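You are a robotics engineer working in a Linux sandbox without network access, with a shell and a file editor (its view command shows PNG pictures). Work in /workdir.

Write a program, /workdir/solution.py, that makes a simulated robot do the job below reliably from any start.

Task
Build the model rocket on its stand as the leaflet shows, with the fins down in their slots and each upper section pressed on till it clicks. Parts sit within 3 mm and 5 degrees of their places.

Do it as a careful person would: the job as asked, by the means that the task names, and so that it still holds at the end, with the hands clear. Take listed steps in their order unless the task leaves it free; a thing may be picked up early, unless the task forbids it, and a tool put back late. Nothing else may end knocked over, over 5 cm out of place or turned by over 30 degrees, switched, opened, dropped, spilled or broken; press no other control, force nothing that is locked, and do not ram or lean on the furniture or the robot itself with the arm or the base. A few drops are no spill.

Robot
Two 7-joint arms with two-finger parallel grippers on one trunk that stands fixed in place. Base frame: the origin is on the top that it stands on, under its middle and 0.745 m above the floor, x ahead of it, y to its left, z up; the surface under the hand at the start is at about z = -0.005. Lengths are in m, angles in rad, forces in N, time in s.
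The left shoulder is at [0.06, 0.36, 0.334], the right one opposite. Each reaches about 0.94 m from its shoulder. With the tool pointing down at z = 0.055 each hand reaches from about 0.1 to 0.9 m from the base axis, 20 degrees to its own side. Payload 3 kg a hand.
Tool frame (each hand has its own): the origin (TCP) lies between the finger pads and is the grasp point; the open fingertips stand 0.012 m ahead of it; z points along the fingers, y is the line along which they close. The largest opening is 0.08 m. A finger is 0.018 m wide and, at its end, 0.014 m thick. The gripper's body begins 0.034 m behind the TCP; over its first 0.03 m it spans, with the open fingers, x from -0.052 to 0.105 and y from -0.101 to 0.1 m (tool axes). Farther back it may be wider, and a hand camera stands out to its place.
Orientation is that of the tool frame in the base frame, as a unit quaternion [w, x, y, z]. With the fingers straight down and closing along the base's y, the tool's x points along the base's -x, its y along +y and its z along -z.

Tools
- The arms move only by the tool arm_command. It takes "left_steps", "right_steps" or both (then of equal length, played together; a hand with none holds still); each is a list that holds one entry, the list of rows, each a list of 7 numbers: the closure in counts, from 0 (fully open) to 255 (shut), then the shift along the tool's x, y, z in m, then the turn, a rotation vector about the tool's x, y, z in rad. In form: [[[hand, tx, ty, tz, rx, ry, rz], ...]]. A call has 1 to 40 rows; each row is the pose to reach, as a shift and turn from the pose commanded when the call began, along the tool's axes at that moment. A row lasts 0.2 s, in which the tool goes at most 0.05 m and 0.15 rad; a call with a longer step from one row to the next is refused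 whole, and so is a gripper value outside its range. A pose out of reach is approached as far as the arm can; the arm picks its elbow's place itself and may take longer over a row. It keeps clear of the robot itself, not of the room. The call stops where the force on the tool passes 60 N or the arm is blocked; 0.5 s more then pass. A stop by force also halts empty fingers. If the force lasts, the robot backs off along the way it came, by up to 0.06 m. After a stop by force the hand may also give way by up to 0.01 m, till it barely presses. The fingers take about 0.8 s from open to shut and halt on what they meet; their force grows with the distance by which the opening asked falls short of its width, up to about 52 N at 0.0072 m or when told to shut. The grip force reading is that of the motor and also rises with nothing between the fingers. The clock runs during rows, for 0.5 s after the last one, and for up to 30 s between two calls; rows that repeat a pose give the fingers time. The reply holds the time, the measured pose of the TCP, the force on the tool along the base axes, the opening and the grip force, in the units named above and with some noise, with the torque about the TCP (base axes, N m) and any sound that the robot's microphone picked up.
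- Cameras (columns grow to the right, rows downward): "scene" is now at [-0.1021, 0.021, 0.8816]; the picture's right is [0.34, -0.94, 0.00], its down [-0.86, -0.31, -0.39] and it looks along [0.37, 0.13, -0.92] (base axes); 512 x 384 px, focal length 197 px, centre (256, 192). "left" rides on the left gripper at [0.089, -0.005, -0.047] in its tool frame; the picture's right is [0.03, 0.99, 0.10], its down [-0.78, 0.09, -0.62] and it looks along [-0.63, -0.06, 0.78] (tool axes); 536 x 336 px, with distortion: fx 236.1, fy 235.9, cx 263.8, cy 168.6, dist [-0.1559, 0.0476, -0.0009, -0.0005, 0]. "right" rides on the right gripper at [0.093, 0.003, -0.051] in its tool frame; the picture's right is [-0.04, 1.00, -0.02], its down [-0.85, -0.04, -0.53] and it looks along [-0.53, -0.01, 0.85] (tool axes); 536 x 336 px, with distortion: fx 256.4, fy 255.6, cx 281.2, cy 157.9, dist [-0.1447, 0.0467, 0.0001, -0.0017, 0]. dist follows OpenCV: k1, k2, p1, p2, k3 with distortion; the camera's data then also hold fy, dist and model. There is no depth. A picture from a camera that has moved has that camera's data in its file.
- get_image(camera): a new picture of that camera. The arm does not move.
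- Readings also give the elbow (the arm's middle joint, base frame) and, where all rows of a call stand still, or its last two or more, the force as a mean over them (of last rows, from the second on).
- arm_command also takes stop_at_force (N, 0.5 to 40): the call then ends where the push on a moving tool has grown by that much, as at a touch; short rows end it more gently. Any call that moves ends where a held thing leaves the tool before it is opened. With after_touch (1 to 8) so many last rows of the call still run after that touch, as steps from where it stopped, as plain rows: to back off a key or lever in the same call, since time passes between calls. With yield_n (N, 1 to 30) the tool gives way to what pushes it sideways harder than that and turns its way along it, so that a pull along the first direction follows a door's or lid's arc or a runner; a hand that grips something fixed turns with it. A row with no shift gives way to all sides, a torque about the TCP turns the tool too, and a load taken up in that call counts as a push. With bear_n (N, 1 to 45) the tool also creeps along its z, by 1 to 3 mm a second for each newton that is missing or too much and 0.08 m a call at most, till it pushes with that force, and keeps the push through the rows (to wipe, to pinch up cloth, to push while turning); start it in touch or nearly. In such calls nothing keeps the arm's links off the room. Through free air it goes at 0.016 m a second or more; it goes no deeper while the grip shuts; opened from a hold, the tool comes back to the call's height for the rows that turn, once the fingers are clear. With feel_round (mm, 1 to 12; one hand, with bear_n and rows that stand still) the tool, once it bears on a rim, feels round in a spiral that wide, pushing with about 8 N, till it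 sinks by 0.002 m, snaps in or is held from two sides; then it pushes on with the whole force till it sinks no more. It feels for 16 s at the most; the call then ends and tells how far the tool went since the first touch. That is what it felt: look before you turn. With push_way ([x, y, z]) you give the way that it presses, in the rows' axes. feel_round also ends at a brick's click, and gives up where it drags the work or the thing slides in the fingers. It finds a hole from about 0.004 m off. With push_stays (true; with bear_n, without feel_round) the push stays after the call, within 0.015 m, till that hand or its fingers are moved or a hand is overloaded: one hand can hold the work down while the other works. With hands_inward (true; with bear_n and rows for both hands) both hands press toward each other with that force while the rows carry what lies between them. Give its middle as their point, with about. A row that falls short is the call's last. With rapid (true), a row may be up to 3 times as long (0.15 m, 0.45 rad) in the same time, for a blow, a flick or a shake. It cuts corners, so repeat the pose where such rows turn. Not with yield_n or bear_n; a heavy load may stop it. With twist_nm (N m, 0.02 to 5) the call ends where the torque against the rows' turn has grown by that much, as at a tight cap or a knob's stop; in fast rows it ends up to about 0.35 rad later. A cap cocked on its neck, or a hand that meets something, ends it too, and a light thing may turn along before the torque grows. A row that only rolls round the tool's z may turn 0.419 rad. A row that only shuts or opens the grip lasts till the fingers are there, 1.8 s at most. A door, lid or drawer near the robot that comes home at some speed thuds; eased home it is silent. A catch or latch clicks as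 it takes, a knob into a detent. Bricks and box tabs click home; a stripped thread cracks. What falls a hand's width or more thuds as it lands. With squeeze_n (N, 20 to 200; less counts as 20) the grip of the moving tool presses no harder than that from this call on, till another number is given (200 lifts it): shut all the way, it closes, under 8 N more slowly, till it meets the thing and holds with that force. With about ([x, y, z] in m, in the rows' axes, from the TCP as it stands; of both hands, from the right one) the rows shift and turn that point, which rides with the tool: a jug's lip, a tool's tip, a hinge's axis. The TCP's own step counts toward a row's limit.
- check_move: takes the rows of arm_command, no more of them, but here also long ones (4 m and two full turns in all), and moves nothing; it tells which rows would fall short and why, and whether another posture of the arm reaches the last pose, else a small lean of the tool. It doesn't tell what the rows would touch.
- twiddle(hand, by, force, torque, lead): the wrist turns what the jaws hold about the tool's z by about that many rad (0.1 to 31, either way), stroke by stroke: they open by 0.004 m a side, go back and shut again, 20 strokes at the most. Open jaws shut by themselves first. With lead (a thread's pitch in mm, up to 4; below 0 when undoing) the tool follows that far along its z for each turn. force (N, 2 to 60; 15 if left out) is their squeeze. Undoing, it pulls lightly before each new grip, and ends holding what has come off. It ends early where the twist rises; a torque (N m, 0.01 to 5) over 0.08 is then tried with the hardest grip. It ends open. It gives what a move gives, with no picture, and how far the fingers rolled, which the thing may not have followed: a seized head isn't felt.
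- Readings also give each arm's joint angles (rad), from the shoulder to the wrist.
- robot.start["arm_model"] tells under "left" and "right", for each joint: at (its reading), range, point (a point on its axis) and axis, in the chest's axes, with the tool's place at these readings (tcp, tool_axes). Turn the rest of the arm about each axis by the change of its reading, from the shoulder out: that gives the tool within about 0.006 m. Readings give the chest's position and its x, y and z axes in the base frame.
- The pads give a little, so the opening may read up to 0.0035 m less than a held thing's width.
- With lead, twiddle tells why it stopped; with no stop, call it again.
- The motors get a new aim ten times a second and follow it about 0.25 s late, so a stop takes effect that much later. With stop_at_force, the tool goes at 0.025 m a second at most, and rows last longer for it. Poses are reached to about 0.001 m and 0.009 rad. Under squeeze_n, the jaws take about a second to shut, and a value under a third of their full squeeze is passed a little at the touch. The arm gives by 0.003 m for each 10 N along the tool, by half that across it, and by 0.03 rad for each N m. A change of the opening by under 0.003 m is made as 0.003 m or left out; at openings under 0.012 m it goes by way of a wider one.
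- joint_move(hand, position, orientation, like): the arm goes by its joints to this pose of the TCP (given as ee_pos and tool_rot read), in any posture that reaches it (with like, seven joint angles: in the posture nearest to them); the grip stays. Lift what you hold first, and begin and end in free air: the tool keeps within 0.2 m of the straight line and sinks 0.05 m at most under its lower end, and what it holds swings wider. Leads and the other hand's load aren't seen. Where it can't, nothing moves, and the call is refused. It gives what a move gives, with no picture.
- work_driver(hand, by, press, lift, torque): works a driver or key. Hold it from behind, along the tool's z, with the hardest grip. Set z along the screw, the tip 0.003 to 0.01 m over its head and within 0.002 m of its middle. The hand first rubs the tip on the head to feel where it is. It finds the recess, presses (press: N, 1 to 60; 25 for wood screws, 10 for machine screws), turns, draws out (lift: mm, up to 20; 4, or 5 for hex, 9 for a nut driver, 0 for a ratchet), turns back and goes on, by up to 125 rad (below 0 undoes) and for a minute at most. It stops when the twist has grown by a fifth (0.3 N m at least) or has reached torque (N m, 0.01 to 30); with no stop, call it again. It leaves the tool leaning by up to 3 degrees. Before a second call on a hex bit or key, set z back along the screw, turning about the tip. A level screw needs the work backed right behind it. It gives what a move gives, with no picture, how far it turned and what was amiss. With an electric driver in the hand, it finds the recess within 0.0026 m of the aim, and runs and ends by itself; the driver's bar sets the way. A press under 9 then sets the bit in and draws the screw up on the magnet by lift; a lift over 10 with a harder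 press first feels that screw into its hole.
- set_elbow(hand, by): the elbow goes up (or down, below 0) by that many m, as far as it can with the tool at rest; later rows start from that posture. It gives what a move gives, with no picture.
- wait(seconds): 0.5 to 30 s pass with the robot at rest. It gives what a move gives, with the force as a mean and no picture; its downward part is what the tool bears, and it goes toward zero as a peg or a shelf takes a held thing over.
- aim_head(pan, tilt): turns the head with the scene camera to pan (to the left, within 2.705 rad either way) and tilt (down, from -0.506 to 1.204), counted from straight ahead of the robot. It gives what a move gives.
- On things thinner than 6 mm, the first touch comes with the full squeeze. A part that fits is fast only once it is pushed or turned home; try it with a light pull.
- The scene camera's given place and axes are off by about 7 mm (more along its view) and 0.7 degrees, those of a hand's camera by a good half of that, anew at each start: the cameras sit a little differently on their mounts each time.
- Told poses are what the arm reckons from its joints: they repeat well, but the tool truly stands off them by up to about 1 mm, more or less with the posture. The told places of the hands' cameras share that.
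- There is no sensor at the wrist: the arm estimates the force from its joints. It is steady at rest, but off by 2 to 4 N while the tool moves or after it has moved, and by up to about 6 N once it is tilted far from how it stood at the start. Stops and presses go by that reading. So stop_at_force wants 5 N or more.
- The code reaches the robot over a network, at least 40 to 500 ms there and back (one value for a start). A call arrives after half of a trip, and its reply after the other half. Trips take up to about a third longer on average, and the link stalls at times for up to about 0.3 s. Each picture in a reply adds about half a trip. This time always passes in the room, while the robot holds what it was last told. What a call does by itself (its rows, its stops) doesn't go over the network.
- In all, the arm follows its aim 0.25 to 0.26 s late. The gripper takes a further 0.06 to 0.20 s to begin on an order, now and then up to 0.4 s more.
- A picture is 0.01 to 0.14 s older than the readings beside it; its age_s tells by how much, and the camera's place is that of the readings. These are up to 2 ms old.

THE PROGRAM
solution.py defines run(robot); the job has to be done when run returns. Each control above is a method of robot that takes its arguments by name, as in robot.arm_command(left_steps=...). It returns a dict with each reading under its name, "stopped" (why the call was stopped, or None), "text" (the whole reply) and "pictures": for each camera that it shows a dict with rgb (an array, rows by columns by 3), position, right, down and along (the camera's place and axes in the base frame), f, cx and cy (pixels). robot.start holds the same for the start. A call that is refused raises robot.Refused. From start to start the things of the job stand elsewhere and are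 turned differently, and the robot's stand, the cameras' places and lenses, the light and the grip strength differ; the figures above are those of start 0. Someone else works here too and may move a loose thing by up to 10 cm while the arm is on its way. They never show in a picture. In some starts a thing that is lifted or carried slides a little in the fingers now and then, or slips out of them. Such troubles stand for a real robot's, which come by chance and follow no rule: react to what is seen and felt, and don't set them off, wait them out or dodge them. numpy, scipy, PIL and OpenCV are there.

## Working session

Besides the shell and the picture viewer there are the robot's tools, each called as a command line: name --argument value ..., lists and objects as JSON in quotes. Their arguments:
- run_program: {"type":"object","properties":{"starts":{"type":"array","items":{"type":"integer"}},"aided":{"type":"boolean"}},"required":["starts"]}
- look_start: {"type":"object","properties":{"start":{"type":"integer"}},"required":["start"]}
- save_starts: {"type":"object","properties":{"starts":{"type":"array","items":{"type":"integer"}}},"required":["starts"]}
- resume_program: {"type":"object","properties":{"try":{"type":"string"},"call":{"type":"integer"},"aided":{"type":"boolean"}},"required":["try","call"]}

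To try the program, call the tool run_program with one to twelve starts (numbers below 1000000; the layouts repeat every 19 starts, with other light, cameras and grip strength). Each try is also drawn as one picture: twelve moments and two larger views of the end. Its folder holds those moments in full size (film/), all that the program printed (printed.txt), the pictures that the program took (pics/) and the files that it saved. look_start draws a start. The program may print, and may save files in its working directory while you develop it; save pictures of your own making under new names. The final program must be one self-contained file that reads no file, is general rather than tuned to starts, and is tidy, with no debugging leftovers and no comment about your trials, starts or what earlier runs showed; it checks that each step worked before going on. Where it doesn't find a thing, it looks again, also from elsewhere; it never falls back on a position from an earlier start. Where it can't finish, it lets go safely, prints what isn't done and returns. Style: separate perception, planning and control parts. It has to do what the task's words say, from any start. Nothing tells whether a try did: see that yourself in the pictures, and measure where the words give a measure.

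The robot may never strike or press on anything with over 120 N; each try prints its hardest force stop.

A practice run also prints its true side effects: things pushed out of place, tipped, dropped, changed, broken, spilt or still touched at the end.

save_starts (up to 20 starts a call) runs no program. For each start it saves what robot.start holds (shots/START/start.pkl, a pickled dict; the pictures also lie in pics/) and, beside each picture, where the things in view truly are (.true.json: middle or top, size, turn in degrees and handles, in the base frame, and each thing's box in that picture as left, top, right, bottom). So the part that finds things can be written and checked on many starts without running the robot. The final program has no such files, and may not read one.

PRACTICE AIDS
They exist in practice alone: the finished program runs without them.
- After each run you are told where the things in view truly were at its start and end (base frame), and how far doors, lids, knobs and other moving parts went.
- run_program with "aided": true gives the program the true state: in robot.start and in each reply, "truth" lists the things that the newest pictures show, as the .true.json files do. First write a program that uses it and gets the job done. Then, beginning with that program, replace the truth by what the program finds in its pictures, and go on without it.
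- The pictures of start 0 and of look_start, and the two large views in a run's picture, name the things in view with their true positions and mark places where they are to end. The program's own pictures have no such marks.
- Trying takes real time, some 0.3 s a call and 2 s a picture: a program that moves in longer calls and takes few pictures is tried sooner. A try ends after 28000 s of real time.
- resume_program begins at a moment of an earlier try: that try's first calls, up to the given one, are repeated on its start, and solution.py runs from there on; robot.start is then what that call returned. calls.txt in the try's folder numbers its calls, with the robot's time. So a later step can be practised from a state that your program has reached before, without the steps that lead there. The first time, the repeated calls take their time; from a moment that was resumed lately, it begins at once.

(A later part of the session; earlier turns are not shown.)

```bash
cd /workdir && cat src/22_views.py src/23_calib.py src/24_fit.py
```

```text
# ======================================================================================
# PERCEPTION: pictures, and the edges of a shape in them
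# ======================================================================================

def told_pose(picture):
    """A picture's camera pose as the robot tells it: x right, y down, z ahead."""
    u, _, vt = np.linalg.svd(np.stack([picture[k] for k in ("right", "down", "along")], 1))
    return pose(u @ vt, picture["position"])


def pick(image, pixels):
    """The image's values at (column, row) positions of any array shape."""
    flat = pixels.reshape(-1, 2).astype(np.float32)
    grid = np.zeros((len(flat) // 512 + 1, 512, 2), np.float32)
    grid.reshape(-1, 2)[:len(flat)] = flat
    values = cv2.remap(image, grid, None, cv2.INTER_LINEAR, borderMode=cv2.BORDER_REPLICATE)
    return values.reshape((-1,) + image.shape[2:])[:len(flat)].reshape(pixels.shape[:-1] + image.shape[2:])


def grain_of(tones):
    """Each pixel's edge direction as a vector of the doubled angle, up to 1 long."""
    gx, gy = (cv2.Sobel(tones, cv2.CV_32F, i, 1 - i) / 8 for i in (1, 0))
    xx, yy, xy = (gx * gx).sum(2), (gy * gy).sum(2), (gx * gy).sum(2)
    field = np.dstack([xx - yy, 2 * xy]) / (xx + yy + 16)[..., None]
    return np.pad(cv2.GaussianBlur(field, (0, 0), 0.7)[1:-1, 1:-1], ((1, 1), (1, 1), (0, 0)))


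class View:
    """A picture with its camera. A hand camera's view also knows its tool and fingers."""

    # Brightness and two colour differences; colour counts more, as shadows have none.
    CHANNELS = np.array([[0.33, 0.34, 0.33], [0.9, -0.9, 0], [-0.4, -0.4, 0.8]], np.float32)

    def __init__(self, picture, tool=None, opening=0.0):
        self.picture, self.rgb = picture, np.ascontiguousarray(picture["rgb"])
        self.size = np.array(self.rgb.shape[1::-1])
        self.focal = np.array([picture["f"], picture.get("fy", picture["f"])], float)
        self.centre = np.array([picture["cx"], picture["cy"]], float) - 0.5
        self.dist = np.array(picture.get("dist", np.zeros(5)), float)
        self.tool, self.opening = tool, opening
        self.told = told_pose(picture)
        self.place(self.told)
        self.smooth = cv2.GaussianBlur(self.rgb.astype(np.float32), (0, 0), 0.7)
        self.tones = self.smooth @ self.CHANNELS.T
        self.screens = [] if tool is None else [Thing(fingers(round(opening / MM)), tool)]

    def grain(self):
        return grain_of(self.tones)

    def colours(self):
        """A mask for each colour name, judged against the grey of the table."""
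        top = self.smooth.max(2)
        plain = (self.smooth.min(2) > 0.7 * top) & (top > 60) & (top < 240)
        grey = np.median(self.smooth[plain][::7], 0) if plain.any() else np.float32(128)
        hue, purity, light = cv2.split(cv2.cvtColor(self.smooth / grey, cv2.COLOR_RGB2HSV))
        masks = {"red": ((hue < 22) | (hue > 338)) & (purity > 0.28) & (light > 0.2),
                 "wood": (hue > 22) & (hue < 90) & (purity > 0.13) & (light > 0.4),
                 "blue": (hue > 195) & (hue < 245) & (purity > 0.22) & (light > 0.2),
                 "black": light < 0.5,
                 "paper": (purity < 0.2) & (light > 1.1),
                 "any": (purity > 0.35) & (light > 0.4)}
        return {name: mask.astype(np.float32) for name, mask in masks.items()}

    def place(self, T):
        self.pose, self.to_camera, self.eye = T, inv(T), T[:3, 3]

    def pixels(self, local):
        """Where points given in the camera's frame show."""
        k1, k2, p1, p2, k3 = self.dist.tolist()
        depth = np.maximum(local[..., 2], 1e-4)
        x, y = local[..., 0] / depth, local[..., 1] / depth
        r2 = np.minimum(x * x + y * y, 4.0)
        radial = 1 + r2 * (k1 + r2 * (k2 + r2 * k3))
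        bent = [x * radial + 2 * p1 * x * y + p2 * (r2 + 2 * x * x),
                y * radial + p1 * (r2 + 2 * y * y) + 2 * p2 * x * y]
        return np.stack(bent, -1) * self.focal + self.centre

    def project(self, points):
        return self.pixels(apply(self.to_camera, points))

    def frames(self, points, border=3):
        """Whether the points lie inside the picture."""
        local = apply(self.to_camera, points)
        pixels = self.pixels(local)
        ahead = local[..., 2] > 0.6 * norm(local[..., :2])
        return ahead & (pixels > border).all(-1) & (pixels < self.size - 1 - border).all(-1)

    def shows(self, points, others=()):
        """Whether the points lie in the picture, hidden by no finger and by none of the things."""
        shown = self.frames(points)
        rays = unit(points - self.eye)
        for thing in self.screens + list(others):
            way = thing.middle - self.eye
            near = shown & (way @ way - (rays @ way) ** 2 < (thing.reach + 0.003) ** 2)
            if near.any():
                shown[near] = ~thing.kind.shape.hides(thing.local(points[near]), thing.local(self.eye), 2 * MM)
        return shown

    def local_rays(self, pixels):
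        seen = ((np.asarray(pixels, float) - self.centre) / self.focal).reshape(-1, 1, 2)
        steps = (cv2.TERM_CRITERIA_COUNT, 30, 0)
        flat = cv2.undistortPointsIter(seen, np.eye(3), self.dist, None, None, steps)[:, 0]
        return unit(np.c_[flat, np.ones(len(flat))])

    def on_level(self, pixels, z):
        """Where the rays through the pixels meet a level; far away if they do not."""
        rays = self.local_rays(pixels) @ self.pose[:3, :3].T
        return self.eye + rays * ((z - self.eye[2]) / np.minimum(rays[:, 2:], -1e-3))


class Trace:
    """The edge points of a thing that a view shows, and the picture's edges near them."""

    def __init__(self, view, thing, others=(), most=1000):
        self.view, shape, T = view, thing.kind.shape, thing.scaled
        eye = thing.local(view.eye)
        points, ways, shown = shape.edges(eye)
        shown &= np.arange(len(points)) % (len(points) // most + 1) == 0
        shown &= abs(np.sum(ways * unit(eye - points), 1)) < np.resize([0.995, 0.95, 0.97, 0.9], len(points))
        shown[shown] = view.shows(apply(T, points[shown]), others)
        shown[shown] = ~shape.hides(points[shown], eye, -0.15 * MM)
        self.points = points[shown]
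        self.local = apply(view.to_camera @ T, self.points)
        self.pixels = view.pixels(self.local)
        way = unit(view.project(apply(T, self.points + 1e-4 * ways[shown])) - self.pixels)
        self.normals = way[:, ::-1] * [1, -1]
        self.stress = np.ones(len(way))   # how much each point counts toward the support

    def support(self, offsets):
        """How well the picture's edges run along the points, for each shift in the base frame."""
        nx, ny = self.normals.T
        local = self.local + (offsets @ self.view.pose[:3, :3])[:, None]
        grain = pick(self.view.grain, self.view.pixels(local.astype(np.float32)))
        wanted = np.c_[nx * nx - ny * ny, 2 * nx * ny] * self.stress[:, None]
        return grain.reshape(len(offsets), -1) @ wanted.ravel() / max(self.stress.sum(), 1)

    def match(self, reach):
        """Takes the best edge within that many pixels across each point."""
        steps = np.arange(-reach - 1, reach + 1.01, 0.5)
        sideways = self.normals[:, None, None, ::-1] * [1, -1] * np.array([-1.2, 0, 1.2])[:, None]
        grid = self.pixels[:, None, None] + self.normals[:, None, None] * steps[:, None, None] + sideways
        profile = pick(self.view.tones, grid).mean(2)
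        slope = norm(profile[:, 2:] - profile[:, :-2])
        left, middle, right = slope[:, :-2], slope[:, 1:-1], slope[:, 2:]
        merit = ((middle >= left) & (middle > right)) * middle / (middle + 12)
        best = (merit * np.exp(-(steps[2:-2] / reach) ** 2)).argmax(1)
        rows = np.arange(len(best))
        a, b, c = left[rows, best], middle[rows, best], right[rows, best]
        offset = steps[2:-2][best] + np.clip(0.25 * (c - a) / np.maximum(2 * b - a - c, 1e-6), -.25, .25)
        self.found = self.pixels + self.normals * offset[:, None]
        self.weights = np.clip((b - 2) / 6, 0, 1) * (merit[rows, best] > 0)
        return self

    def misses(self, to_camera):
        """Distances in pixels from the matched edges, for a pose in the camera's frame."""
        return np.sum((self.view.pixels(apply(to_camera, self.points)) - self.found) * self.normals, 1)


def robust_solve(misses, weights, x, width, noise=1.0, rounds=4):
    """Minimises the misses, with little regard for those beyond width, plus |x| squared.

    Returns the solution and its covariance."""
    base, start = misses(x), x
    J = np.stack([(misses(x + step) - base) / 1e-3 for step in np.eye(len(x)) * 1e-3], 1)
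    for _ in range(rounds):
        miss = base + J @ (x - start)
        w = weights / (1 + (miss / width) ** 2) ** 2 / noise ** 2
        H = J.T @ (J * w[:, None]) + np.eye(len(x))
        x = x - np.linalg.solve(H, J.T @ (w * miss) + x)
    return x, np.linalg.inv(H)


# ======================================================================================
# PERCEPTION: how a hand camera truly sits on its gripper
# ======================================================================================

def matched_rays(views):
    """For each pair of views, the rays to the features that both of them show."""
    finder, features = cv2.SIFT_create(1500, contrastThreshold=0.02), []
    for view in views:
        spots, marks = finder.detectAndCompute(cv2.cvtColor(view.rgb, cv2.COLOR_RGB2GRAY), None)
        if len(spots) > 10:
            features.append((view, view.local_rays([np.subtract(s.pt, 0.25) for s in spots]), marks))
    pairs = []
    for (a, rays_a, marks_a), (b, rays_b, marks_b) in itertools.combinations(features, 2):
        good = [(m.queryIdx, m.trainIdx) for m, n in cv2.BFMatcher().knnMatch(marks_a, marks_b, 2)
                if m.distance < 0.75 * n.distance]
        if good and norm(a.eye - b.eye) > 0.05:
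            i, j = np.transpose(good)
            pairs.append((a, b, rays_a[i], rays_b[j]))
    return pairs


def ray_gaps(pair, mount):
    """By how many pixels each two matched rays miss each other."""
    a, b, rays_a, rays_b = pair
    A, B = a.tool @ mount, b.tool @ mount
    u, v, base = rays_a @ A[:3, :3].T, rays_b @ B[:3, :3].T, unit(B[:3, 3] - A[:3, 3])
    across_u, across_v = np.cross(base, u), np.cross(base, v)
    return a.focal[0] * np.sum(across_u * v, 1) / np.hypot(norm(across_u), norm(across_v))


def calibrate_mount(views):
    """The camera's pose in the tool frame, from its own finger pads and from features of the room."""
    spread = np.array([0.003] * 3 + [0.006] * 3)
    told = inv(views[0].tool) @ views[0].told
    blend = View(dict(views[0].picture, rgb=np.mean([view.rgb for view in views], 0)))
    pads = Thing(Kind("pads", pad_lines(views[0].opening)), np.eye(4))
    pairs = matched_rays(views)

    def mount(x):
        return told @ from_step(x * spread)

    def misses(x):
        return np.concatenate([trace.misses(inv(mount(x)))] + [ray_gaps(p, mount(x)) for p in pairs])

    blend.place(told)
    offsets = lattice([0.009] * 3, 0.00075)
    merit = Trace(blend, pads).support(offsets) - (norm(offsets) / 0.03) ** 2
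    x = np.r_[-offsets[merit.argmax()] @ told[:3, :3], 0, 0, 0] / spread
    for width in (3, 2, 1.5, 1, 1, 0.7):
        blend.place(mount(x))
        trace = Trace(blend, pads).match(max(width, 2))
        weights = np.concatenate([trace.weights] + [np.full(len(p[2]), 0.5) for p in pairs])
        x = robust_solve(misses, weights, x, width, 0.5)[0]
    return mount(x)


# ======================================================================================
# PERCEPTION: fitting a thing to pictures
# ======================================================================================

def traces(thing, views, others=(), most=1000):
    """The thing's traces in those views that show enough of it past the other things."""
    found = [Trace(view, thing, others, most) for view in views]
    return [trace for trace in found if len(trace.points) >= 15]


def edge_support(found, offsets=np.zeros((1, 3))):
    """How well the traces lie on edges, from 0 to 1, for each shift of the thing."""
    if not found:
        return np.zeros(len(offsets))
    return np.average([trace.support(offsets) for trace in found], 0, [len(t.points) for t in found])


def slide(guesses, views, offsets, others=(), toll=0.03):
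    """The guess, shifted by one of the offsets, whose edges the views bear out best.

    The longest shift is taken only where it gains more support than the toll."""
    best, best_merit = guesses[0], -np.inf
    for guess in guesses:
        merit = edge_support(traces(guess, views, others, 200), offsets)
        merit = merit - toll * norm(offsets) / max(norm(offsets).max(), MM)
        if merit.max() > best_merit:
            best, best_merit = guess.at(shift(offsets[merit.argmax()]) @ guess.pose), merit.max()
    return best


def fit(thing, views, spread, others=(), about=None, expected=None, reaches=(4, 3, 2, 2)):
    """Draws the thing onto the edges near it.

    spread tells how far it may be off the expected pose: three shifts and three turns in the
    frame about (by default, the base's axes at its middle), and its size."""
    about = shift(thing.middle) if about is None else about
    expected = thing.pose if expected is None else expected
    spread = np.maximum(spread, 1e-6)
    view_spread = 0.25 * MM * min(1.0, np.ptp([view.eye for view in views], axis=0).max() / 0.2 + 0.1)

    def moved(x):
        step = x[:7] * spread
        return Thing(thing.kind, about @ from_step(step) @ inv(about) @ expected, thing.size + step[6])

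    def misses(x):
        T, slips = moved(x).scaled, x[7:].reshape(-1, 3) * view_spread
        return np.concatenate([t.misses(t.view.to_camera @ shift(slips[views.index(t.view)]) @ T)
                               for t in found])

    x = np.zeros(7 + 3 * len(views))
    x[:6] = to_step(inv(about) @ thing.pose @ inv(expected) @ about) / spread[:6]
    for reach in reaches:
        found = [trace.match(reach) for trace in traces(moved(x), views, others)]
        if found:
            weights = np.concatenate([t.weights * min(1, 0.15 / t.local[:, 2].mean()) for t in found])
            x = robust_solve(misses, weights, x, 0.4 * reach)[0]
    return moved(x)


def slots_matched(thing, views, others=()):
    """A thing that ends in the fin can, turned about its axis so that the slots lie as the views show."""
    if thing.members[-1].kind is not CAN:
        return thing
    turns = turn("z", np.radians(np.arange(-60, 60, 2)))
    can = thing.members[-1]
    merits = [edge_support(traces(can.at(can.pose @ T), views[-2:], others))[0] + 0.02 * T[0, 0] for T in turns]
    return thing.at(thing.pose @ turns[np.argmax(merits)])


def outline_mask(thing, view):
    """The pixels that the thing covers."""
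    shape, mask = thing.kind.shape, np.zeros(view.rgb.shape[:2], np.uint8)
    for faces in shape.prisms:
        corners = view.project(apply(thing.scaled, np.vstack(faces)))
        cv2.fillConvexPoly(mask, cv2.convexHull((corners * 8).astype(np.int32)), 1, shift=3)
    return mask > 0


class GripFit:
    """Finds how a part lies between the pads, from the hand's own view and its former pose in the tool frame."""

    def __init__(self, part, view, others):
        self.view, self.others, self.former = view, others, part.at(view.tool @ part.pose)
        self.shares = np.maximum(np.sum(Trace(view, self.former, others).normals ** 2, 0), 4)
        self.area = max(outline_mask(self.former, view).sum(), 1)

    def edge_merit(self, part, offsets):
        """Support less the unlikeliness of the slide. The few edges across the picture count as much as the rest."""
        trace, tool = Trace(self.view, part, self.others), self.view.tool
        trace.stress = trace.normals ** 2 @ (50 / self.shares)
        slip = to_step(inv(tool) @ part.pose @ inv(self.former.pose) @ tool)
        surprise = (norm(offsets @ tool[:3, :3] + slip[:3]) / 0.005) ** 2 + (slip[4] / 0.14) ** 2
        return (trace.support(offsets) - 0.2) * min(trace.stress.sum() / 100, 1.2) - 0.012 * surprise

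    def merit(self, part):
        merit = self.edge_merit(part, np.zeros((1, 3)))[0]
        if part.kind in (FIN, BAY, CONE):
            merit += np.sum(self.view.colours[part.kind.colour][outline_mask(part, self.view)] - 0.5) / self.area
        return merit

    def fitted(self, guess, shifts, tilt):
        return fit(guess, [self.view], [shifts, 0.0002, shifts, 0.003, tilt, 0.003, 0], self.others,
                   self.view.tool, self.former.pose, (3, 3, 2, 2))

    def solve(self):
        """The part in the tool frame, and whether it has slid."""
        tool, former = self.view.tool, self.former
        offsets = lattice([0.014, 0, 0.014], 0.001) @ tool[:3, :3].T
        guesses = [former.at(T @ former.pose) for T in tool @ turn("y", np.arange(-12, 13) * 0.04) @ inv(tool)]
        guesses = [part.at(shift(offsets[self.edge_merit(part, offsets).argmax()]) @ part.pose) for part in guesses]
        far = max((self.fitted(part, 0.004, 0.1) for part in sorted(guesses, key=self.merit)[-4:]), key=self.merit)
        near = self.fitted(former, 0.0007, 0.01)
        slid = self.merit(far) > self.merit(near) + 0.09
        return former.at(inv(tool) @ (far if slid else near).pose), slid
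```

```bash
cd /workdir && cat src/25_find.py src/26_scene.py
```

```text
# ======================================================================================
# PERCEPTION: finding things on the table
# ======================================================================================

WORK_AREA = np.array([[-0.08, -0.9], [0.75, 0.9]])


def inside(area, points):
    return ((points[..., :2] > area[0]) & (points[..., :2] < area[1])).all(-1)


def level_grid(area, level, step):
    """Points that cover the area on a level; x grows along the rows."""
    x, y = (np.arange(low, high, step) for low, high in np.transpose(area))
    return np.stack(np.meshgrid(x, y, [level]), -1)[:, :, 0]


def colour_votes(colour, points, views, others):
    """For each point, in how many views it has that colour and in how many it shows."""
    votes, looks = np.zeros((2, len(points)))
    for view in views:
        shown = view.shows(points, others)
        votes += pick(view.colours[colour], view.project(points)) * shown
        looks += shown
    return votes, looks


def colour_share(thing, views, others):
    """The share of the thing's spots that have its colour."""
    kind, sums = thing.kind, np.zeros(2)
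    if kind.colour is None:
        return 1.0
    for view in views:
        facing = turn("z", bearing(thing.local(view.eye)) * isinstance(kind.shape, Turned))
        sums += np.sum(colour_votes(kind.colour, apply(thing.scaled @ facing, kind.spots), [view], others), 1)
    return sums[0] / max(sums[1], 1)


def clarity(thing, views, others=()):
    """How clearly the thing's edges show at its pose: about 1 or more where it truly is."""
    return edge_support(traces(thing, views, others))[0] / thing.kind.clarity


def likeness(thing, views, others=()):
    return clarity(thing, views, others) * min(1, 0.3 + 1.2 * colour_share(thing, views, others))


def nearest_views(point, views, others, count=3):
    showing = (view for view in sorted(views, key=lambda view: norm(view.eye - point))
               if view.frames(point, 12) and view.shows(point[None], others)[0])
    return list(itertools.islice(showing, count))


def thin_out(points, merit, distance):
    """The best points that keep that distance from each other, best first."""
    kept = []
    for i in np.argsort(-merit):
        if not kept or norm(points[kept] - points[i]).min() > distance:
            kept.append(i)
    return points[kept]


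def colour_patches(kind, level, views, others, area):
    """Points on a level where the views agree on a lone patch of the kind's colour and girth."""
    points, halo = [np.zeros((0, 3))], Turned.ring(0.05, 0, np.arange(16) * np.pi / 8)[0]
    for view in views:
        mask = view.colours[kind.colour]
        radius = cv2.distanceTransform(mask.astype(np.uint8), cv2.DIST_L2, 5)
        rows, columns = np.nonzero((radius > 0) & (radius == cv2.dilate(radius, np.ones((9, 9)))))
        if len(rows):
            peaks = view.on_level(np.c_[columns, rows], level)
            girth = radius[rows, columns] * norm(peaks - view.eye) / view.focal[0] / MM
            peaks = peaks[(girth > kind.girth[0]) & (girth < kind.girth[1]) & inside(area, peaks)]
            lone = pick(np.maximum(mask, view.colours["any"]), view.project(peaks[:, None] + halo)).mean(1) < 0.5
            points.append(peaks[lone & view.shows(peaks, others)])
    points = np.vstack(points)
    votes, looks = colour_votes(kind.colour, points, views, others)
    agreed = votes > 0.4 * looks
    merit = votes / (looks + 1) - 0.3 * norm(points[:, :2] - np.mean(area, 0))
    return thin_out(points[agreed], merit[agreed], 0.022)


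def ring_centres(radius, level, views, area):
    """Points on a level round which the views show a ring of about that radius, the clearest first."""
    step = 0.002
    grid = level_grid(area, level, step)
    framed = [view.frames(grid)[..., None] for view in views]
    grain = sum(grain_of(pick(view.tones, view.project(grid))) * seen for view, seen in zip(views, framed))
    grain = grain / (sum(framed) + 1)
    y, x = np.mgrid[-36:37, -36:37] * step
    doubled, merit = 2 * np.arctan2(y, x), 0
    for scale in (0.95, 1.0, 1.05):
        ring = np.exp(-((np.hypot(x, y) - radius * scale) / step) ** 2)
        merit = np.maximum(merit, cv2.filter2D(grain[..., 0], -1, ring * np.cos(doubled) / ring.sum())
                           + cv2.filter2D(grain[..., 1], -1, ring * np.sin(doubled) / ring.sum()))
    peaks = (merit > 0.04) & (merit == cv2.dilate(merit, np.ones((15, 15))))
    return thin_out(grid[peaks], merit[peaks], 0.03)


def at_rest(kind, rest, size):
    return Thing(kind, resized(rest, size), size)


def examine(model, anchor, place, views, others, doubt):
    """Likely poses of a resting thing whose anchor point lies near the place, with their likeness."""
    span = 2 * np.pi if not model.stands_round else THIRD if model.kind is CAN else 0.1
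    guesses = [model.at(shift(place) @ T @ shift(-anchor) @ model.pose)
               for T in turn("z", np.arange(0, span, 0.21))]
    near = nearest_views(place, views, others, 5)
    for first in range(0, len(guesses), 10):
        thing = slide(guesses[first:first + 10], near[:2], lattice([0.012, 0.012, 0], 0.003), others)
        if clarity(thing, near[:2], others) > 0.3:
            sized = [Thing(thing.kind, thing.pose, thing.size + change) for change in {-doubt[1], 0, doubt[1]}]
            thing = slide(sized, near[:3], lattice([0.012, 0.012, 0], 0.0015), others)
            thing = fit(thing, near, [0.004, 0.004, doubt[0], 0, 0, 0.15, doubt[1]], others)
            yield likeness(thing, near, others), thing


def find(kind, size, floor, views, others, area=WORK_AREA, doubt=(0.001, 0.0)):
    """The thing of that kind that rests on the table within the area, or None.

    doubt tells how far the table's height and the thing's size may be off."""
    best, best_merit = None, 0.72
    for rest in kind.rests:
        model = at_rest(kind, rest, size)
        if kind.colour is None:
            radius, height = STAND.shape.side[1] * size
            anchor, places = UP * height, ring_centres(radius, floor + height, views, area)
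        else:
            spot = kind.spots[0] * ([rest[2, 0], 0, 1] if isinstance(kind.shape, Turned) else 1)
            anchor = apply(model.scaled, spot)
            places = colour_patches(kind, floor + anchor[2], views, others, area)
        for rank, place in enumerate(places[:50]):
            if rank >= 5 and best_merit > 0.85:
                break
            for merit, thing in examine(model, anchor, place, views, others, doubt):
                if merit > best_merit:
                    best, best_merit = thing, merit
        if best_merit > 0.85:
            break
    return best


def slot_in_holder(holder, slot, size, flipped=False):
    """The pose of a fin that stands in the middle of that slot (-1, 0 or 1) of the holder."""
    across = turn("z", -np.pi / 2 if flipped else np.pi / 2)
    return holder.place(50 * slot, 0, 8) @ across @ shift(-26.5 * MM * size, 0, 0)


def fin_in_holder(holder, size, views, others):
    """A fin that stands in a slot of the holder and is none of the other things, or None."""
    for slot in (-1, 0, 1):
        guesses = [Thing(FIN, slot_in_holder(holder, slot, size, flipped), size) for flipped in (False, True)]
        near = nearest_views(guesses[0].middle, views, others, 5)
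        if near and all(norm(t.middle - guesses[0].middle) > 0.025 for t in others if t.kind is FIN):
            offsets = lattice([0.002, 0.014, 0], 0.001) @ holder.pose[:3, :3].T
            fin = fit(slide(guesses, near, offsets, others), near, [.002, .002, .001, 0, 0, .02, 0], others)
            if likeness(fin, near, others) > 0.65:
                return fin
    return None


def table_lines(floor, views):
    """Long straight edges at the table's level that two views agree on, as (pose along x, length)."""
    finder, found = cv2.createLineSegmentDetector(cv2.LSD_REFINE_NONE), []
    step, origin = 0.003, np.array([0.1, -1.1, floor])
    grid = level_grid([origin[:2], (1.06, 1.09)], floor, step)
    for number, view in enumerate(views):
        plan = pick(view.tones[..., 0].copy(), view.project(grid))
        lines = finder.detect(plan.astype(np.uint8))[0]
        for ends in [] if lines is None else lines.reshape(-1, 2, 2):
            a, b = origin + step * np.c_[ends, [0, 0]]
            if norm(b - a) > 0.14 and view.frames((a + b) / 2):
                found.append((number, a, b))
    kept = []
    for number, a, b in sorted(found, key=lambda line: -norm(line[2] - line[1])):
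        T = frame(UP, b - a, (a + b) / 2)
        mates = {n for n, *ends in found if (abs(apply(inv(T), ends)) < [0.4, 0.012, 1]).all()}
        if len(mates) > 1 and not any((abs(apply(inv(K), [a, b])) < [length / 2 + 0.1, 0.008, 1]).all()
                                      for K, length in kept):
            kept.append((T, norm(b - a)))
    return kept


def find_leaflets(floor, views, others):
    """The leaflets on their easels; the front or back edge of each lies on a line of the table."""
    found = []
    for line, length in table_lines(floor, views):
        offsets = lattice([abs(length / 2 - 0.21) + 0.1, 0, 0], 0.006) @ line[:3, :3].T
        for yaw, edge in itertools.product((0, np.pi), (0.096, -0.096)):
            guesses = [Thing(LEAFLET, line @ turn("z", yaw) @ shift(0, edge * size, 0), size)
                       for size in np.arange(0.91, 1.1, 0.03)]
            if colour_share(guesses[3], views, others) > 0.2:
                near = nearest_views(guesses[3].middle, views, (), 5) or views
                leaflet = fit(slide(guesses, near, offsets), near, [.01, .01, .002, 0, 0, .03, .03],
                              reaches=(8, 5, 3))
                found.append((likeness(leaflet, near), leaflet))
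    kept = []
    for merit, leaflet in sorted(found, key=lambda pair: -pair[0]):
        apart = all(norm(leaflet.middle - known.middle) > 0.25 for known in kept)
        if apart and merit > 0.63 and leaflet.middle[0] > 0.2:
            kept.append(leaflet)
    return kept


def find_clutter(floor, views, others):
    """Low boxes round all else that lies on the table and is coloured or black."""
    step, boxes = 0.006, []
    rows = level_grid(WORK_AREA, floor + 0.008, step)
    grid = rows.reshape(-1, 3)
    marks = sum(pick(np.maximum(view.colours["any"], view.colours["black"]), view.project(grid))
                * view.frames(grid) for view in views)
    taken = marks > 0.7 * np.maximum(sum(view.frames(grid) for view in views), 2)
    taken[taken] = colour_votes("any", grid[taken], views, others)[1] > 1
    for thing in others:
        taken &= norm((grid - thing.middle)[:, :2]) > min(thing.reach, 0.14) + 0.005
    mask = taken.reshape(rows.shape[:2]).astype(np.uint8)
    for outline in cv2.findContours(mask, cv2.RETR_LIST, cv2.CHAIN_APPROX_SIMPLE)[0]:
        middle, sides, angle = cv2.minAreaRect(outline)
        if 1 < max(sides) < 0.16 / step:
            a, b = (np.array(sides) + 1) * step / 2
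            kind = Kind("clutter", Blocks([box((-a, a), (-b, b), (0, 0.03))], 1.0, []))
            boxes.append(Thing(kind, shift(*(WORK_AREA[0] + np.array(middle) * step), floor)
                               @ turn("z", np.radians(angle))))
    return boxes


# ======================================================================================
# PERCEPTION: what is known of the table
# ======================================================================================

FINS = ("fin 1", "fin 2", "fin 3")
PARTS = {CAN.name: CAN, **dict.fromkeys(FINS, FIN), TUBE.name: TUBE, BAY.name: BAY, CONE.name: CONE}
KIT = {HOLDER.name: HOLDER, STAND.name: STAND, **PARTS}


def around(point, reach):
    return point[:2] + np.array([[-reach], [reach]])


def swivelled(thing, angles):
    """The thing, turned by each angle about the upright through its middle."""
    return [thing.at(T) for T in shift(thing.middle) @ turn("z", angles) @ shift(-thing.middle) @ thing.pose]


def refound(thing, views, others):
    """A resting thing, refitted near its pose; None if the views do not show it there."""
    guesses = swivelled(thing, [0] if thing.members[0].stands_round else [0, -0.08, 0.08, -0.16, 0.16])
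    found = slide(guesses, views, lattice([0.01, 0.01, 0], 0.0008), others, 0.2)
    found = slots_matched(found, views, others)
    found = fit(found, views, [0.002, 0.002, 0.0012, 0.004, 0.004, 0.05, 0], others)
    return found if clarity(found, views, others) > 0.7 else None


class Scene:
    """The table's height, the kit's size, and each thing where it was last seen.

    A part that is built in is no thing of its own any more: it belongs to the stand."""

    def __init__(self, shoulders):
        self.floor, self.size = -0.005, 1.0
        self.robot, self.leaflets, self.clutter = trunk(shoulders), [], []
        self.things, self.lost, self.built = {}, {}, []

    @property
    def rocket(self):
        return self.things[STAND.name]

    @property
    def yard(self):
        """The rectangle that holds the kit."""
        points = [thing.middle[:2] for thing in {**self.lost, **self.things}.values()] or [(-1, 0)]
        return np.array([np.min(points, 0), np.max(points, 0)])

    def others(self, *names):
        return self.robot + self.leaflets + [t for name, t in self.things.items() if name not in names]

    def loose(self, kind):
        """The names of the parts of that kind that are not in the rocket yet."""
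        return [name for name in PARTS if PARTS[name] is kind and name not in self.built]

    def open_to(self, point, eye):
        """Whether neither the robot nor a leaflet stands between the point and the eye."""
        return not any(thing.kind.shape.hides(thing.local(point[None]), thing.local(eye), 0.004)[0]
                       for thing in self.robot + self.leaflets)

    def base(self, kind, views=()):
        """The member of the rocket that takes a part of that kind; it has some play, which views settle."""
        members = self.rocket.members
        base = next(member for member in members if member.kind is JOINTS[kind].base)
        others = self.others(STAND.name) + [member for member in members if member is not base]
        return fit(base, views, [0.001, 0.001, 0.0007, 0.004, 0.004, 0.03, 0], others) if views else base

    def seats(self, kind, base=None):
        """The free places in the rocket for a part of that kind."""
        joint = JOINTS[kind]
        top = (base or self.base(kind)).place(0, 0, joint.seat[2] + joint.depth)
        top = frame(UP, top[:3, 0], top[:3, 3])
        down = shift(mm([joint.seat[0], 0, -joint.depth]) * self.size)
        seats = top @ turn("z", np.arange(3 if kind is FIN else 1) * THIRD) @ down
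        taken = [member.pose for member in self.rocket.members if member.kind is kind]
        return np.array([T for T in seats if all(T[:3, 0] @ fin[:3, 0] < 0.5 for fin in taken)])

    def seat(self, kind, like, base=None):
        """The free place for a part of that kind that is most like the pose."""
        seat = max(self.seats(kind, base), key=lambda T: T[:3, 0] @ like[:3, 0])
        return seat if kind is FIN else aligned(seat, like)

    def over_seat(self, name):
        """Whether the part was last seen at its place in the rocket, or on its way down there."""
        part = self.things[name]
        if STAND.name not in self.things:
            return False
        offset = (part.pose - self.seat(part.kind, part.pose))[:3, 3]
        return norm(offset[:2]) < 0.008 and -0.01 < offset[2] < JOINTS[part.kind].depth * MM + 0.03

    def build_in(self, name):
        part = self.things.pop(name)
        self.things[STAND.name] = self.rocket.joined(part.at(self.seat(part.kind, part.pose)))
        self.built.append(name)

    def lose(self, name):
        """Notes that a thing is not where it was. The holder and the fins in it go together."""
        holder = self.things.get(HOLDER.name)
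        rack = [member for member in (HOLDER.name, *FINS) if holder and member in self.things
                and (abs(holder.local(self.things[member].middle)) < [0.06, 0.016, 0.035]).all()]
        for member in rack if name in rack else [name]:
            self.lost[member] = self.things.pop(member)

    def track(self, name, views):
        """Refits a resting thing near its known pose; False if the views do not show it there."""
        thing = self.things[name]
        if name == STAND.name:
            thing = thing.at(frame(UP, thing.pose[:3, 0], (*thing.pose[:2, 3], self.floor)))
        found = refound(thing, views, self.others(name))
        self.things[name] = found or thing
        return found is not None

    def gauge(self, views):
        """Takes the kit's size and the table's height from close views of the bare stand."""
        stand, others = self.rocket, self.others(STAND.name)
        sized = [Thing(STAND, stand.pose, stand.size + change) for change in np.arange(-3, 4) * 0.012]
        stand = slide(sized, views, lattice([0.005] * 3, 0.001), others)
        stand = self.things[STAND.name] = fit(stand, views, [0.003, 0.003, 0.003, 0, 0, 0, 0.02], others)
        for name, thing in self.things.items():
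            if thing is not stand:
                sized = Thing(thing.kind, thing.pose, thing.size if thing.kind is HOLDER else stand.size)
                offset = np.r_[(thing.middle - sized.middle)[:2], stand.pose[2, 3] - self.floor]
                self.things[name] = sized.at(shift(offset) @ thing.pose)
        self.floor, self.size = stand.pose[2, 3], stand.size

    def survey(self, views, names, area=WORK_AREA):
        """Adds what the views show, within the area, of those of the named things that are missing."""
        for name in (HOLDER.name, STAND.name, *FINS, TUBE.name, CONE.name, BAY.name, CAN.name):
            wanted = name in names or name == HOLDER.name and set(names) & set(FINS)
            thing = wanted and name not in self.things and self.seek(name, views, area)
            if thing:
                if name == STAND.name and name not in self.lost:
                    self.floor, self.size = thing.pose[2, 3], thing.size
                self.things[name] = thing
                self.lost.pop(name, None)
                self.clutter = [lump for lump in self.clutter if norm(lump.middle - thing.middle) > thing.reach]

    def seek(self, name, views, area):
        kind, others, former = KIT[name], self.others(), self.lost.get(name)
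        if kind is FIN and HOLDER.name in self.things:
            fin = fin_in_holder(self.things[HOLDER.name], self.size, views, others)
            if fin or not former:
                return fin
        if former:
            return (name not in PARTS and refound(former, views, others)
                    or find(former.kind, former.size, self.floor, views, others, area))
        gauged = STAND.name in self.things and kind is not HOLDER
        return find(kind, self.size, self.floor, views, others, area, (0.001, 0) if gauged else (0.004, 0.04))

    def on_rocket(self, name, views):
        """The part as it sits at or over a free place in the rocket, and its height over that; or None."""
        kind, best, best_merit = PARTS[name], None, 0.7
        others = self.others(name, STAND.name) + (self.rocket.members if kind is FIN else [])
        depth = JOINTS[kind].depth * MM * self.size
        for seat in self.seats(kind, self.base(kind, views)):
            part = Thing(kind, raised(seat, depth / 2 - 0.0025), self.size)
            part = slide([part], views, lattice([0.001, 0.001, depth / 2], 0.001), others)
            part = slots_matched(slide([part], views, lattice([0.0014] * 3, 0.0007), others), views, others)
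            over_seat = shift((seat - part.pose)[:3, 3] * [1, 1, 0]) @ part.pose
            part = fit(part, views, [0.0003, 0.0003, 0.004, 0.01, 0.01, 0.03, 0], others, over_seat, over_seat)
            merit = (clarity if kind is CAN else likeness)(part, views, others)
            if merit > best_merit:
                best, best_merit = (part, part.pose[2, 3] - seat[2, 3]), merit
        return best
```

```bash
cd /workdir && cat src/40_kin.py src/42_space.py
```

```text
# ======================================================================================
# PLANNING: arm kinematics
# ======================================================================================

class Kinematics:
    """One seven-joint arm. Angles q are Denavit-Hartenberg angles, not the readings."""

    UPPER, FORE, ELBOW, WRIST, TOOL = 0.316, 0.384, 0.0825, 0.088, 0.207

    def __init__(self, start, side):
        model = start["arm_model"][side]
        self.mirror = mirror = -1 if side == "left" else 1
        self.sign = np.array([mirror, 1, mirror, -1, mirror, -1, mirror])
        self.zero = np.array([0, 0, 0, 0, 0, np.pi, mirror * np.pi / 4])
        ends = self.from_reading(np.array(model["range"]).T)
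        self.low, self.high = ends.min(0), ends.max(0)
        self.shoulder = np.add(start["chest position"], model["point"][0])
        half = np.pi / 2
        table = [(0, 0, 0), (0, 0, -half), (0, self.UPPER, half), (self.ELBOW, 0, half),
                 (-self.ELBOW, self.FORE, -half), (0, 0, half), (self.WRIST, 0, half)]
        self.links = [turn("x", twist) @ shift(a, 0, d) for a, d, twist in table]
        self.links[0] = shift(self.shoulder)
        self.flange = shift(0, 0, self.TOOL) @ turn("z", np.pi - self.zero[6])

    def from_reading(self, reading):
        return np.asarray(reading) * self.sign + self.zero

    def to_reading(self, q):
        return (q - self.zero) * self.sign

    def frames(self, q):
        """Poses of the seven links and of the tool: shape (..., 8, 4, 4)."""
        turns = turn("z", q)
        T, out = np.eye(4), []
        for i, link in enumerate(self.links):
            T = T @ link @ turns[..., i, :, :]
            out.append(T)
        return np.stack(out + [T @ self.flange], -3)

    def tool(self, q):
        return self.frames(q)[..., 7, :, :]

    def slack(self, q):
        """How far the joint nearest to its end still is from it."""
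        return np.minimum(q - self.low, self.high - q).min(-1)

    def jacobian(self, frames):
        axes = frames[..., :7, :3, 2]
        levers = frames[..., 7:, :3, 3] - frames[..., :7, :3, 3]
        return np.swapaxes(np.concatenate([np.cross(axes, levers), axes], -1), -1, -2)

    def postures(self, tools, count=40, slack=0.05):
        """Postures that reach the stacked tool poses, and the pose's index for each."""
        last = np.linspace(self.low[6] + slack, self.high[6] - slack, count + 2)[1:-1]
        T6 = (tools @ inv(self.flange))[:, None] @ inv(self.links[6] @ turn("z", last))
        index = np.repeat(np.arange(len(tools)), count)
        q7 = np.tile(last, len(tools))
        T6 = T6.reshape(-1, 4, 4)
        v = np.einsum("nji,nj->ni", T6[:, :3, :3], self.shoulder - T6[:, :3, 3])
        upper, fore = np.hypot(self.UPPER, self.ELBOW), np.hypot(self.FORE, self.ELBOW)
        cosine = (upper ** 2 + fore ** 2 - norm(v) ** 2) / (2 * upper * fore)
        q4 = (np.arccos(np.clip(cosine, -1, 1)) + np.arctan2(self.FORE, self.ELBOW)
              + np.arctan2(self.UPPER, self.ELBOW) - 2 * np.pi)
        wx = self.ELBOW - self.ELBOW * np.cos(q4) - self.UPPER * np.sin(q4)
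        wz = -self.FORE + self.ELBOW * np.sin(q4) - self.UPPER * np.cos(q4)
        sine = wz / np.maximum(norm(v[:, :2]), 1e-9)
        ok = (abs(cosine) < 1) & (abs(sine) < 1) & (q4 > self.low[3] + slack)
        T6, v, q4, q7, wx, sine, index = (a[ok] for a in (T6, v, q4, q7, wx, sine, index))
        found = []
        for total in (np.arcsin(sine), np.pi - np.arcsin(sine)):
            q6 = (total - np.arctan2(v[:, 1], v[:, 0])) % (2 * np.pi)
            ux = v[:, 0] * np.cos(q6) - v[:, 1] * np.sin(q6)
            q5 = wrap(np.arctan2(0, wx) - np.arctan2(-v[:, 2], ux))
            R = T6 @ inv(self.links[3] @ turn("z", q4) @ self.links[4] @ turn("z", q5)
                         @ self.links[5] @ turn("z", q6))
            for s in (1, -1):
                q1 = np.arctan2(s * R[:, 1, 2], s * R[:, 0, 2])
                q2 = s * np.arccos(np.clip(R[:, 2, 2], -1, 1))
                q3 = np.arctan2(s * R[:, 2, 1], -s * R[:, 2, 0])
                found.append(np.stack([q1, q2, q3, q4, q5, q6, q7], 1))
        q, index = np.concatenate(found), np.tile(index, 4)
        ok = self.slack(q) > slack
        return q[ok], index[ok]

    def follow(self, q, tools, rounds=2):
        """Postures that reach nearby tool poses with the least joint motion."""
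        for _ in range(rounds):
            frames = self.frames(q)
            T, J = frames[..., 7, :, :], self.jacobian(frames)
            spin = np.cross(T[..., :3, :3], tools[..., :3, :3], axis=-2).sum(-1) / 2
            error = np.concatenate([tools[..., :3, 3] - T[..., :3, 3], spin], -1)
            Jt = np.swapaxes(J, -1, -2)
            q = q + (Jt @ np.linalg.solve(J @ Jt + 1e-5 * np.eye(6), error[..., None]))[..., 0]
        return q


# ======================================================================================
# PLANNING: free space and ways through it
# ======================================================================================

def beads(first, last, radius, count):
    """Balls (x, y, z, radius) in a row."""
    return np.c_[np.linspace(first, last, count), np.full(count, radius)]


LINK_BALLS = [np.vstack(rows) for rows in (
    (beads((0, -.075, 0), (0, -.03, 0), .058, 2), beads((0, -.03, -.06), (0, 0, -.17), .058, 3)),
    (beads((0, 0, .03), (0, 0, .075), .058, 2), beads((0, -.06, .03), (0, -.17, 0), .058, 3)),
    (beads((0, 0, -.1), (.02, .02, -.05), .057, 2), beads((.083, .02, 0), (.083, .06, 0), .054, 2)),
    (beads((0, 0, .02), (0, 0, .06), .054, 2), beads((-.06, .05, .02), (-.083, .1, 0), .057, 2)),
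    (beads((0, 0, -.22), (0, .04, -.17), .055, 2), beads((0, .07, -.13), (0, .09, -.06), .035, 3),
     beads((0, .05, 0), (0, .08, 0), .05, 2)),
    ((0, 0, 0, .052), beads((.088, .035, 0), (.088, -.01, 0), .05, 2)),
    ((0, 0, .075, .047), (.03, .03, .082, .03), (.052, .052, .085, .026)))]
LINK_OF_BALL = np.concatenate([np.full(len(b), i) for i, b in enumerate(LINK_BALLS)])
HAND_BALLS = np.vstack(
    [beads((x, -.093, -.044), (x, .093, -.044), .011, 16) for x in (-.009, .009)]
    + [beads((0, -.082, z), (0, .082, z), .025, 7) for z in (-.06, -.082)]
    + [beads((-.045, y, -.057), (-.045, y, -.074), .013, 2) for y in (-.007, .007)]
    + [beads((.035, 0, -.092), (.07, 0, -.077), .012, 3), (.097, 0, -.063, .025)])


def link_balls(kin):
    """The links of that arm, each in its own frame: the left arm mirrors the right."""
    flips = ([1, kin.mirror, 1, 1], [1, 1, kin.mirror, 1])
    return [balls * flips[i % 2] for i, balls in enumerate(LINK_BALLS)]


def hand_balls(opening):
    """The gripper with its camera and fingers, in the tool frame."""
    finger = np.vstack(
        [beads((x, .007, .0055), (x, .007, -.002), .0068, 2) for x in (-.003, .003)]
        + [beads((x, .002, .0105), (x, .012, .0105), .002, 2) for x in (-.0075, .0075)]
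        + [beads((0, .013, -.011), (0, .018, -.028), .0105, 3)])
    finger[:, 1] += opening / 2
    return np.vstack([HAND_BALLS, finger, finger * [1, -1, 1, 1]])


def carry(T, balls):
    """Middles of the balls for each of the stacked poses."""
    return balls[:, :3] @ np.swapaxes(T[..., :3, :3], -1, -2) + T[..., None, :3, 3]


class Solid:
    """A prism with rounded upright edges: a box, a cylinder or something between."""

    def __init__(self, T, half, radius=0.0, margin=0.0):
        self.to_local, self.middle = inv(T), T[:3, 3]
        self.half, self.radius, self.margin = np.array(half, float), radius, margin
        self.extent = abs(T[:3, :3]) @ (self.half + [radius, radius, 0]) + margin

    def distance(self, points):
        p = abs(apply(self.to_local, points)) - self.half
        side = norm(np.maximum(p[:, :2], 0)) + np.minimum(p[:, :2].max(1), 0) - self.radius
        outside = np.hypot(np.maximum(side, 0), np.maximum(p[:, 2], 0))
        return outside + np.minimum(np.maximum(side, p[:, 2]), 0) - self.margin


class Hull:
    """The convex hull of some points. Off its edges it seems a little nearer than it is."""

    def __init__(self, T, points, margin):
        self.to_local, low, high = inv(T), points.min(0), points.max(0)
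        self.planes = np.vstack([np.unique(ConvexHull(points).equations.round(9), axis=0),
                                 np.c_[np.eye(3), -high], np.c_[-np.eye(3), low]]) - [0, 0, 0, margin]
        self.middle, self.extent = apply(T, (low + high) / 2), abs(T[:3, :3]) @ (high - low) / 2 + margin

    def distance(self, points):
        return (apply(self.to_local, points) @ self.planes[:, :3].T + self.planes[:, 3]).max(1)


@functools.lru_cache(maxsize=200)
def solids_of(thing):
    """The room that a thing takes, with a margin for what is not known of it."""
    shape = thing.kind.shape
    if isinstance(shape, Assembly):
        return [solid for member in thing.members for solid in solids_of(member)]
    if isinstance(shape, Blocks):
        margin = {FIN: 0.0, HOLDER: 0.0, LEAFLET: 0.008}.get(thing.kind, 0.004)
        return [Hull(thing.pose, np.vstack(faces) * thing.size, margin) for faces in shape.prisms]
    steps = [(shape.radius, 0.0)]
    for radius, height in shape.side[:-1]:
        if radius < steps[-1][0] - 2.5 * MM:
            steps.append((radius, height))
    steps = np.array(steps + [(0, shape.height)]) * thing.size
    return [Solid(thing.pose @ shift(0, 0, (z + top) / 2), (0, 0, (top - z) / 2), radius)
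            for (radius, z), (_, top) in zip(steps, steps[1:])]


def load_balls(part):
    """Three balls that hold a part."""
    corners = part.kind.shape.corners
    sides = np.ptp(corners, axis=0) * part.size
    step = part.pose[:3, sides.argmax()] * sides.max() / 3
    return beads(part.middle - step, part.middle + step, np.hypot(np.median(sides) / 2, sides.max() / 6), 3)


def trunk_solids(shoulders):
    """The camera mast and the feet of the arms, with the room that the robot keeps from them."""
    solids = [Solid(shift(0, 0, .025), (0, 0, .025), .052, .002),
              Solid(shift(-.04, 0, .075), (.105, .027, .025)),
              Solid(frame((-.16, 0, .75), (1, 0, 0), (-.085, 0, .475)), (.005, 0, .42), .02),
              Solid(shift(-.13, 0, .92), (.06, .08, .06), 0, .02)]
    for x, y, _ in shoulders:
        solids += [Solid(shift(x - .045, y, .02), (.06, .035, .02), .05, .026),
                   Solid(shift(x - .02, y, .07), (.02, 0, .075), .06, .031),
                   Solid(shift(x - .03, y, -.004), (.13, .097, .005))]
    return solids


class Space:
    """Clearances of one arm, with the given balls for its hand and load, from all that stands still.

    The yard is the part of the table where the kit lies; elsewhere the hand keeps high."""

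    RANGE = 0.04        # larger clearances are all the same
    LINK_ROOM = 0.015   # the links need that much more than the hand: the elbow may stray
    CRUISE = 0.34       # a height of the tool above all that stands on the table

    def __init__(self, kin, solids, other_arm, floor, yard, hand):
        self.kin, self.solids, self.other_arm = kin, solids, other_arm
        self.floor, self.yard, self.hand = floor, yard, hand
        self.links = link_balls(kin)
        self.link_radii = np.concatenate(self.links)[:, 3]

    def ball_clearance(self, middles, radii, table=True):
        points = middles.reshape(-1, 3)
        gap = points[:, 2] - (self.floor if table else -np.inf)
        if len(points):
            reach = radii.max() + self.RANGE
            x, y, z = np.ascontiguousarray(points.T)
            low, high = points.min(0), points.max(0)

            def within(a, b):
                if (a > high).any() or (b < low).any():
                    return []
                return np.flatnonzero((z < b[2]) & (z > a[2]) & (x > a[0]) & (x < b[0])
                                      & (y > a[1]) & (y < b[1]))

            for solid in self.solids:
                near = within(solid.middle - solid.extent - reach, solid.middle + solid.extent + reach)
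                if len(near):
                    gap[near] = np.minimum(gap[near], solid.distance(points[near]))
            for balls in self.other_arm:
                near = within((balls[:, :3] - balls[:, 3:]).min(0) - reach,
                              (balls[:, :3] + balls[:, 3:]).max(0) + reach)
                if len(near):
                    apart = cdist(points[near], balls[:, :3]) - balls[:, 3]
                    gap[near] = np.minimum(gap[near], apart.min(1))
        return (gap.reshape(middles.shape[:-1]) - radii).min(-1, initial=self.RANGE)

    def hand_clearance(self, tools, table=True):
        return self.ball_clearance(carry(tools, self.hand), self.hand[:, 3], table)

    def table_clearance(self, tools):
        return (carry(tools, self.hand)[..., 2] - self.hand[:, 3]).min(-1) - self.floor

    def headroom(self, tools):
        """How far the tool is above its lowest height, which rises outside the yard."""
        tcp = tools[..., :3, 3]
        outside = norm(tcp[..., :2] - np.clip(tcp[..., :2], *self.yard))
        return tcp[..., 2] - np.minimum(2 * (outside - 0.1), self.CRUISE)

    def link_clearance(self, q, frames=None):
        frames = self.kin.frames(q) if frames is None else frames
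        middles = np.concatenate([carry(frames[:, i], b) for i, b in enumerate(self.links)], 1)
        free, upper = LINK_OF_BALL >= 2, LINK_OF_BALL < 2
        wrist = np.arange(len(free)) >= np.flatnonzero(LINK_OF_BALL == 4)[3]
        gap = self.ball_clearance(middles[:, free], self.link_radii[free] + self.LINK_ROOM)
        big = self.hand[self.hand[:, 3] > 0.012]
        outer = np.concatenate([middles[:, wrist], carry(frames[:, 7], big), frames[:, 7:, :3, 3]], 1)
        radii = np.r_[self.link_radii[wrist], big[:, 3], 0.05]
        apart = norm(outer[:, :, None] - middles[:, None, upper])
        own = (apart - radii[:, None] - self.link_radii[upper]).min((1, 2), initial=1)
        return np.minimum(gap, own - 0.032)

    def clearance(self, q):
        frames = self.kin.frames(q)
        tools = frames[:, 7]
        return np.min([self.link_clearance(q, frames), self.hand_clearance(tools), self.headroom(tools)], 0)

    def run(self, q, tools, room, slack):
        """The postures in which the arm follows the tool poses from q on, while it has that room and slack."""
        postures = np.array(list(itertools.accumulate(tools, self.kin.follow, initial=q))[1:])
        there = abs(self.kin.tool(postures) - tools).max((1, 2)) < 0.002
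        return postures[:np.cumprod(there & (self.clearance(postures) > room) & (self.kin.slack(postures) > slack)).sum()]


def arm_obstacle(kin, q, opening=None):
    """A resting arm as groups of balls with some room round them; given its opening, the hand is just itself."""
    fingers = beads((0, -.045, -.01), (0, .045, -.01), .025, 3)
    groups = link_balls(kin) + [np.vstack([HAND_BALLS[HAND_BALLS[:, 3] > 0.012], fingers])]
    groups = [balls + [0, 0, 0, 0.02] for balls in groups]
    if opening is not None:
        groups[-1] = hand_balls(opening)
    placed = [np.c_[carry(T, balls), balls[:, 3]] for T, balls in zip(kin.frames(q), groups)]
    return [np.vstack(placed[:2]), np.vstack(placed[2:5]), np.vstack(placed[5:])]


class Router:
    """Finds a way in joint space: straight if possible, else by two random trees."""

    ROOM = 0.025

    def __init__(self, space, start, goal, seed):
        self.space, self.ends = space, np.array([start, goal])
        self.end_room = space.clearance(self.ends) - 0.003
        self.random = np.random.default_rng(seed)

    def free_part(self, a, b):
        """The share of the straight move from a to b that is free."""
        count = int(norm(b - a) / 0.05) + 1
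        q = np.linspace(a, b, count + 1)[1:]
        need = (self.end_room + 0.04 * norm(q[:, None] - self.ends)).min(1)
        blocked = np.flatnonzero(self.space.clearance(q) < np.minimum(need, self.ROOM))
        return blocked[0] / count if len(blocked) else 1.0

    def grow(self, tree, target, limit):
        nodes, parents = tree
        nearest = int(norm(np.array(nodes) - target).argmin())
        share = min(1.0, limit / max(norm(target - nodes[nearest]), 1e-9))
        step = (target - nodes[nearest]) * share
        part = self.free_part(nodes[nearest], nodes[nearest] + step)
        if part > 0:
            nodes.append(nodes[nearest] + step * (1 if part == 1 else 0.8 * part))
            parents.append(nearest)
        return part

    def find(self, tries=400):
        if self.free_part(*self.ends) == 1:
            return list(self.ends)
        kin = self.space.kin
        trees = [([q], [-1]) for q in self.ends]
        for attempt in range(tries):
            middle = self.ends[0] + (self.ends[1] - self.ends[0]) * self.random.random()
            target = middle + self.random.normal(size=7) * min(1.2, 0.3 + attempt / 100)
            target = np.clip(target, kin.low + 0.15, kin.high - 0.15)
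            first, second = trees[attempt % 2], trees[1 - attempt % 2]
            if self.grow(first, target, 1.2) > 0 and self.grow(second, first[0][-1], 99) == 1:
                halves = []
                for nodes, parents in trees:
                    chain = [len(nodes) - 1]
                    while parents[chain[-1]] >= 0:
                        chain.append(parents[chain[-1]])
                    halves.append([nodes[i] for i in chain])
                return self.shorten(halves[0][::-1] + halves[1][1:])
        return None

    def shorten(self, way):
        for _ in range(3):
            i = 1
            while i < len(way) - 1:
                before, after = way[i - 1], way[i + 1]
                if self.free_part(before, after) == 1:
                    del way[i]
                    continue
                drawn_in = 0.7 * way[i] + 0.15 * (before + after)
                if self.free_part(before, drawn_in) == 1 and self.free_part(drawn_in, after) == 1:
                    way[i] = drawn_in
                i += 1
        return way


def hops(kin, a, b, longest):
    """Splits a joint move so that the robot has no reason to take another way than the straight."""
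    track = kin.tool(np.linspace(a, b, 21))[:, :3, 3]
    stray = cdist(track, np.linspace(track[0], track[-1], 21)).min(1).max()
    sag = min(track[0, 2], track[-1, 2]) - track[:, 2].min()
    if stray < 0.13 and sag < 0.025 and abs(b - a).max() < longest:
        return [b]
    return hops(kin, a, (a + b) / 2, longest) + hops(kin, (a + b) / 2, b, longest)
```

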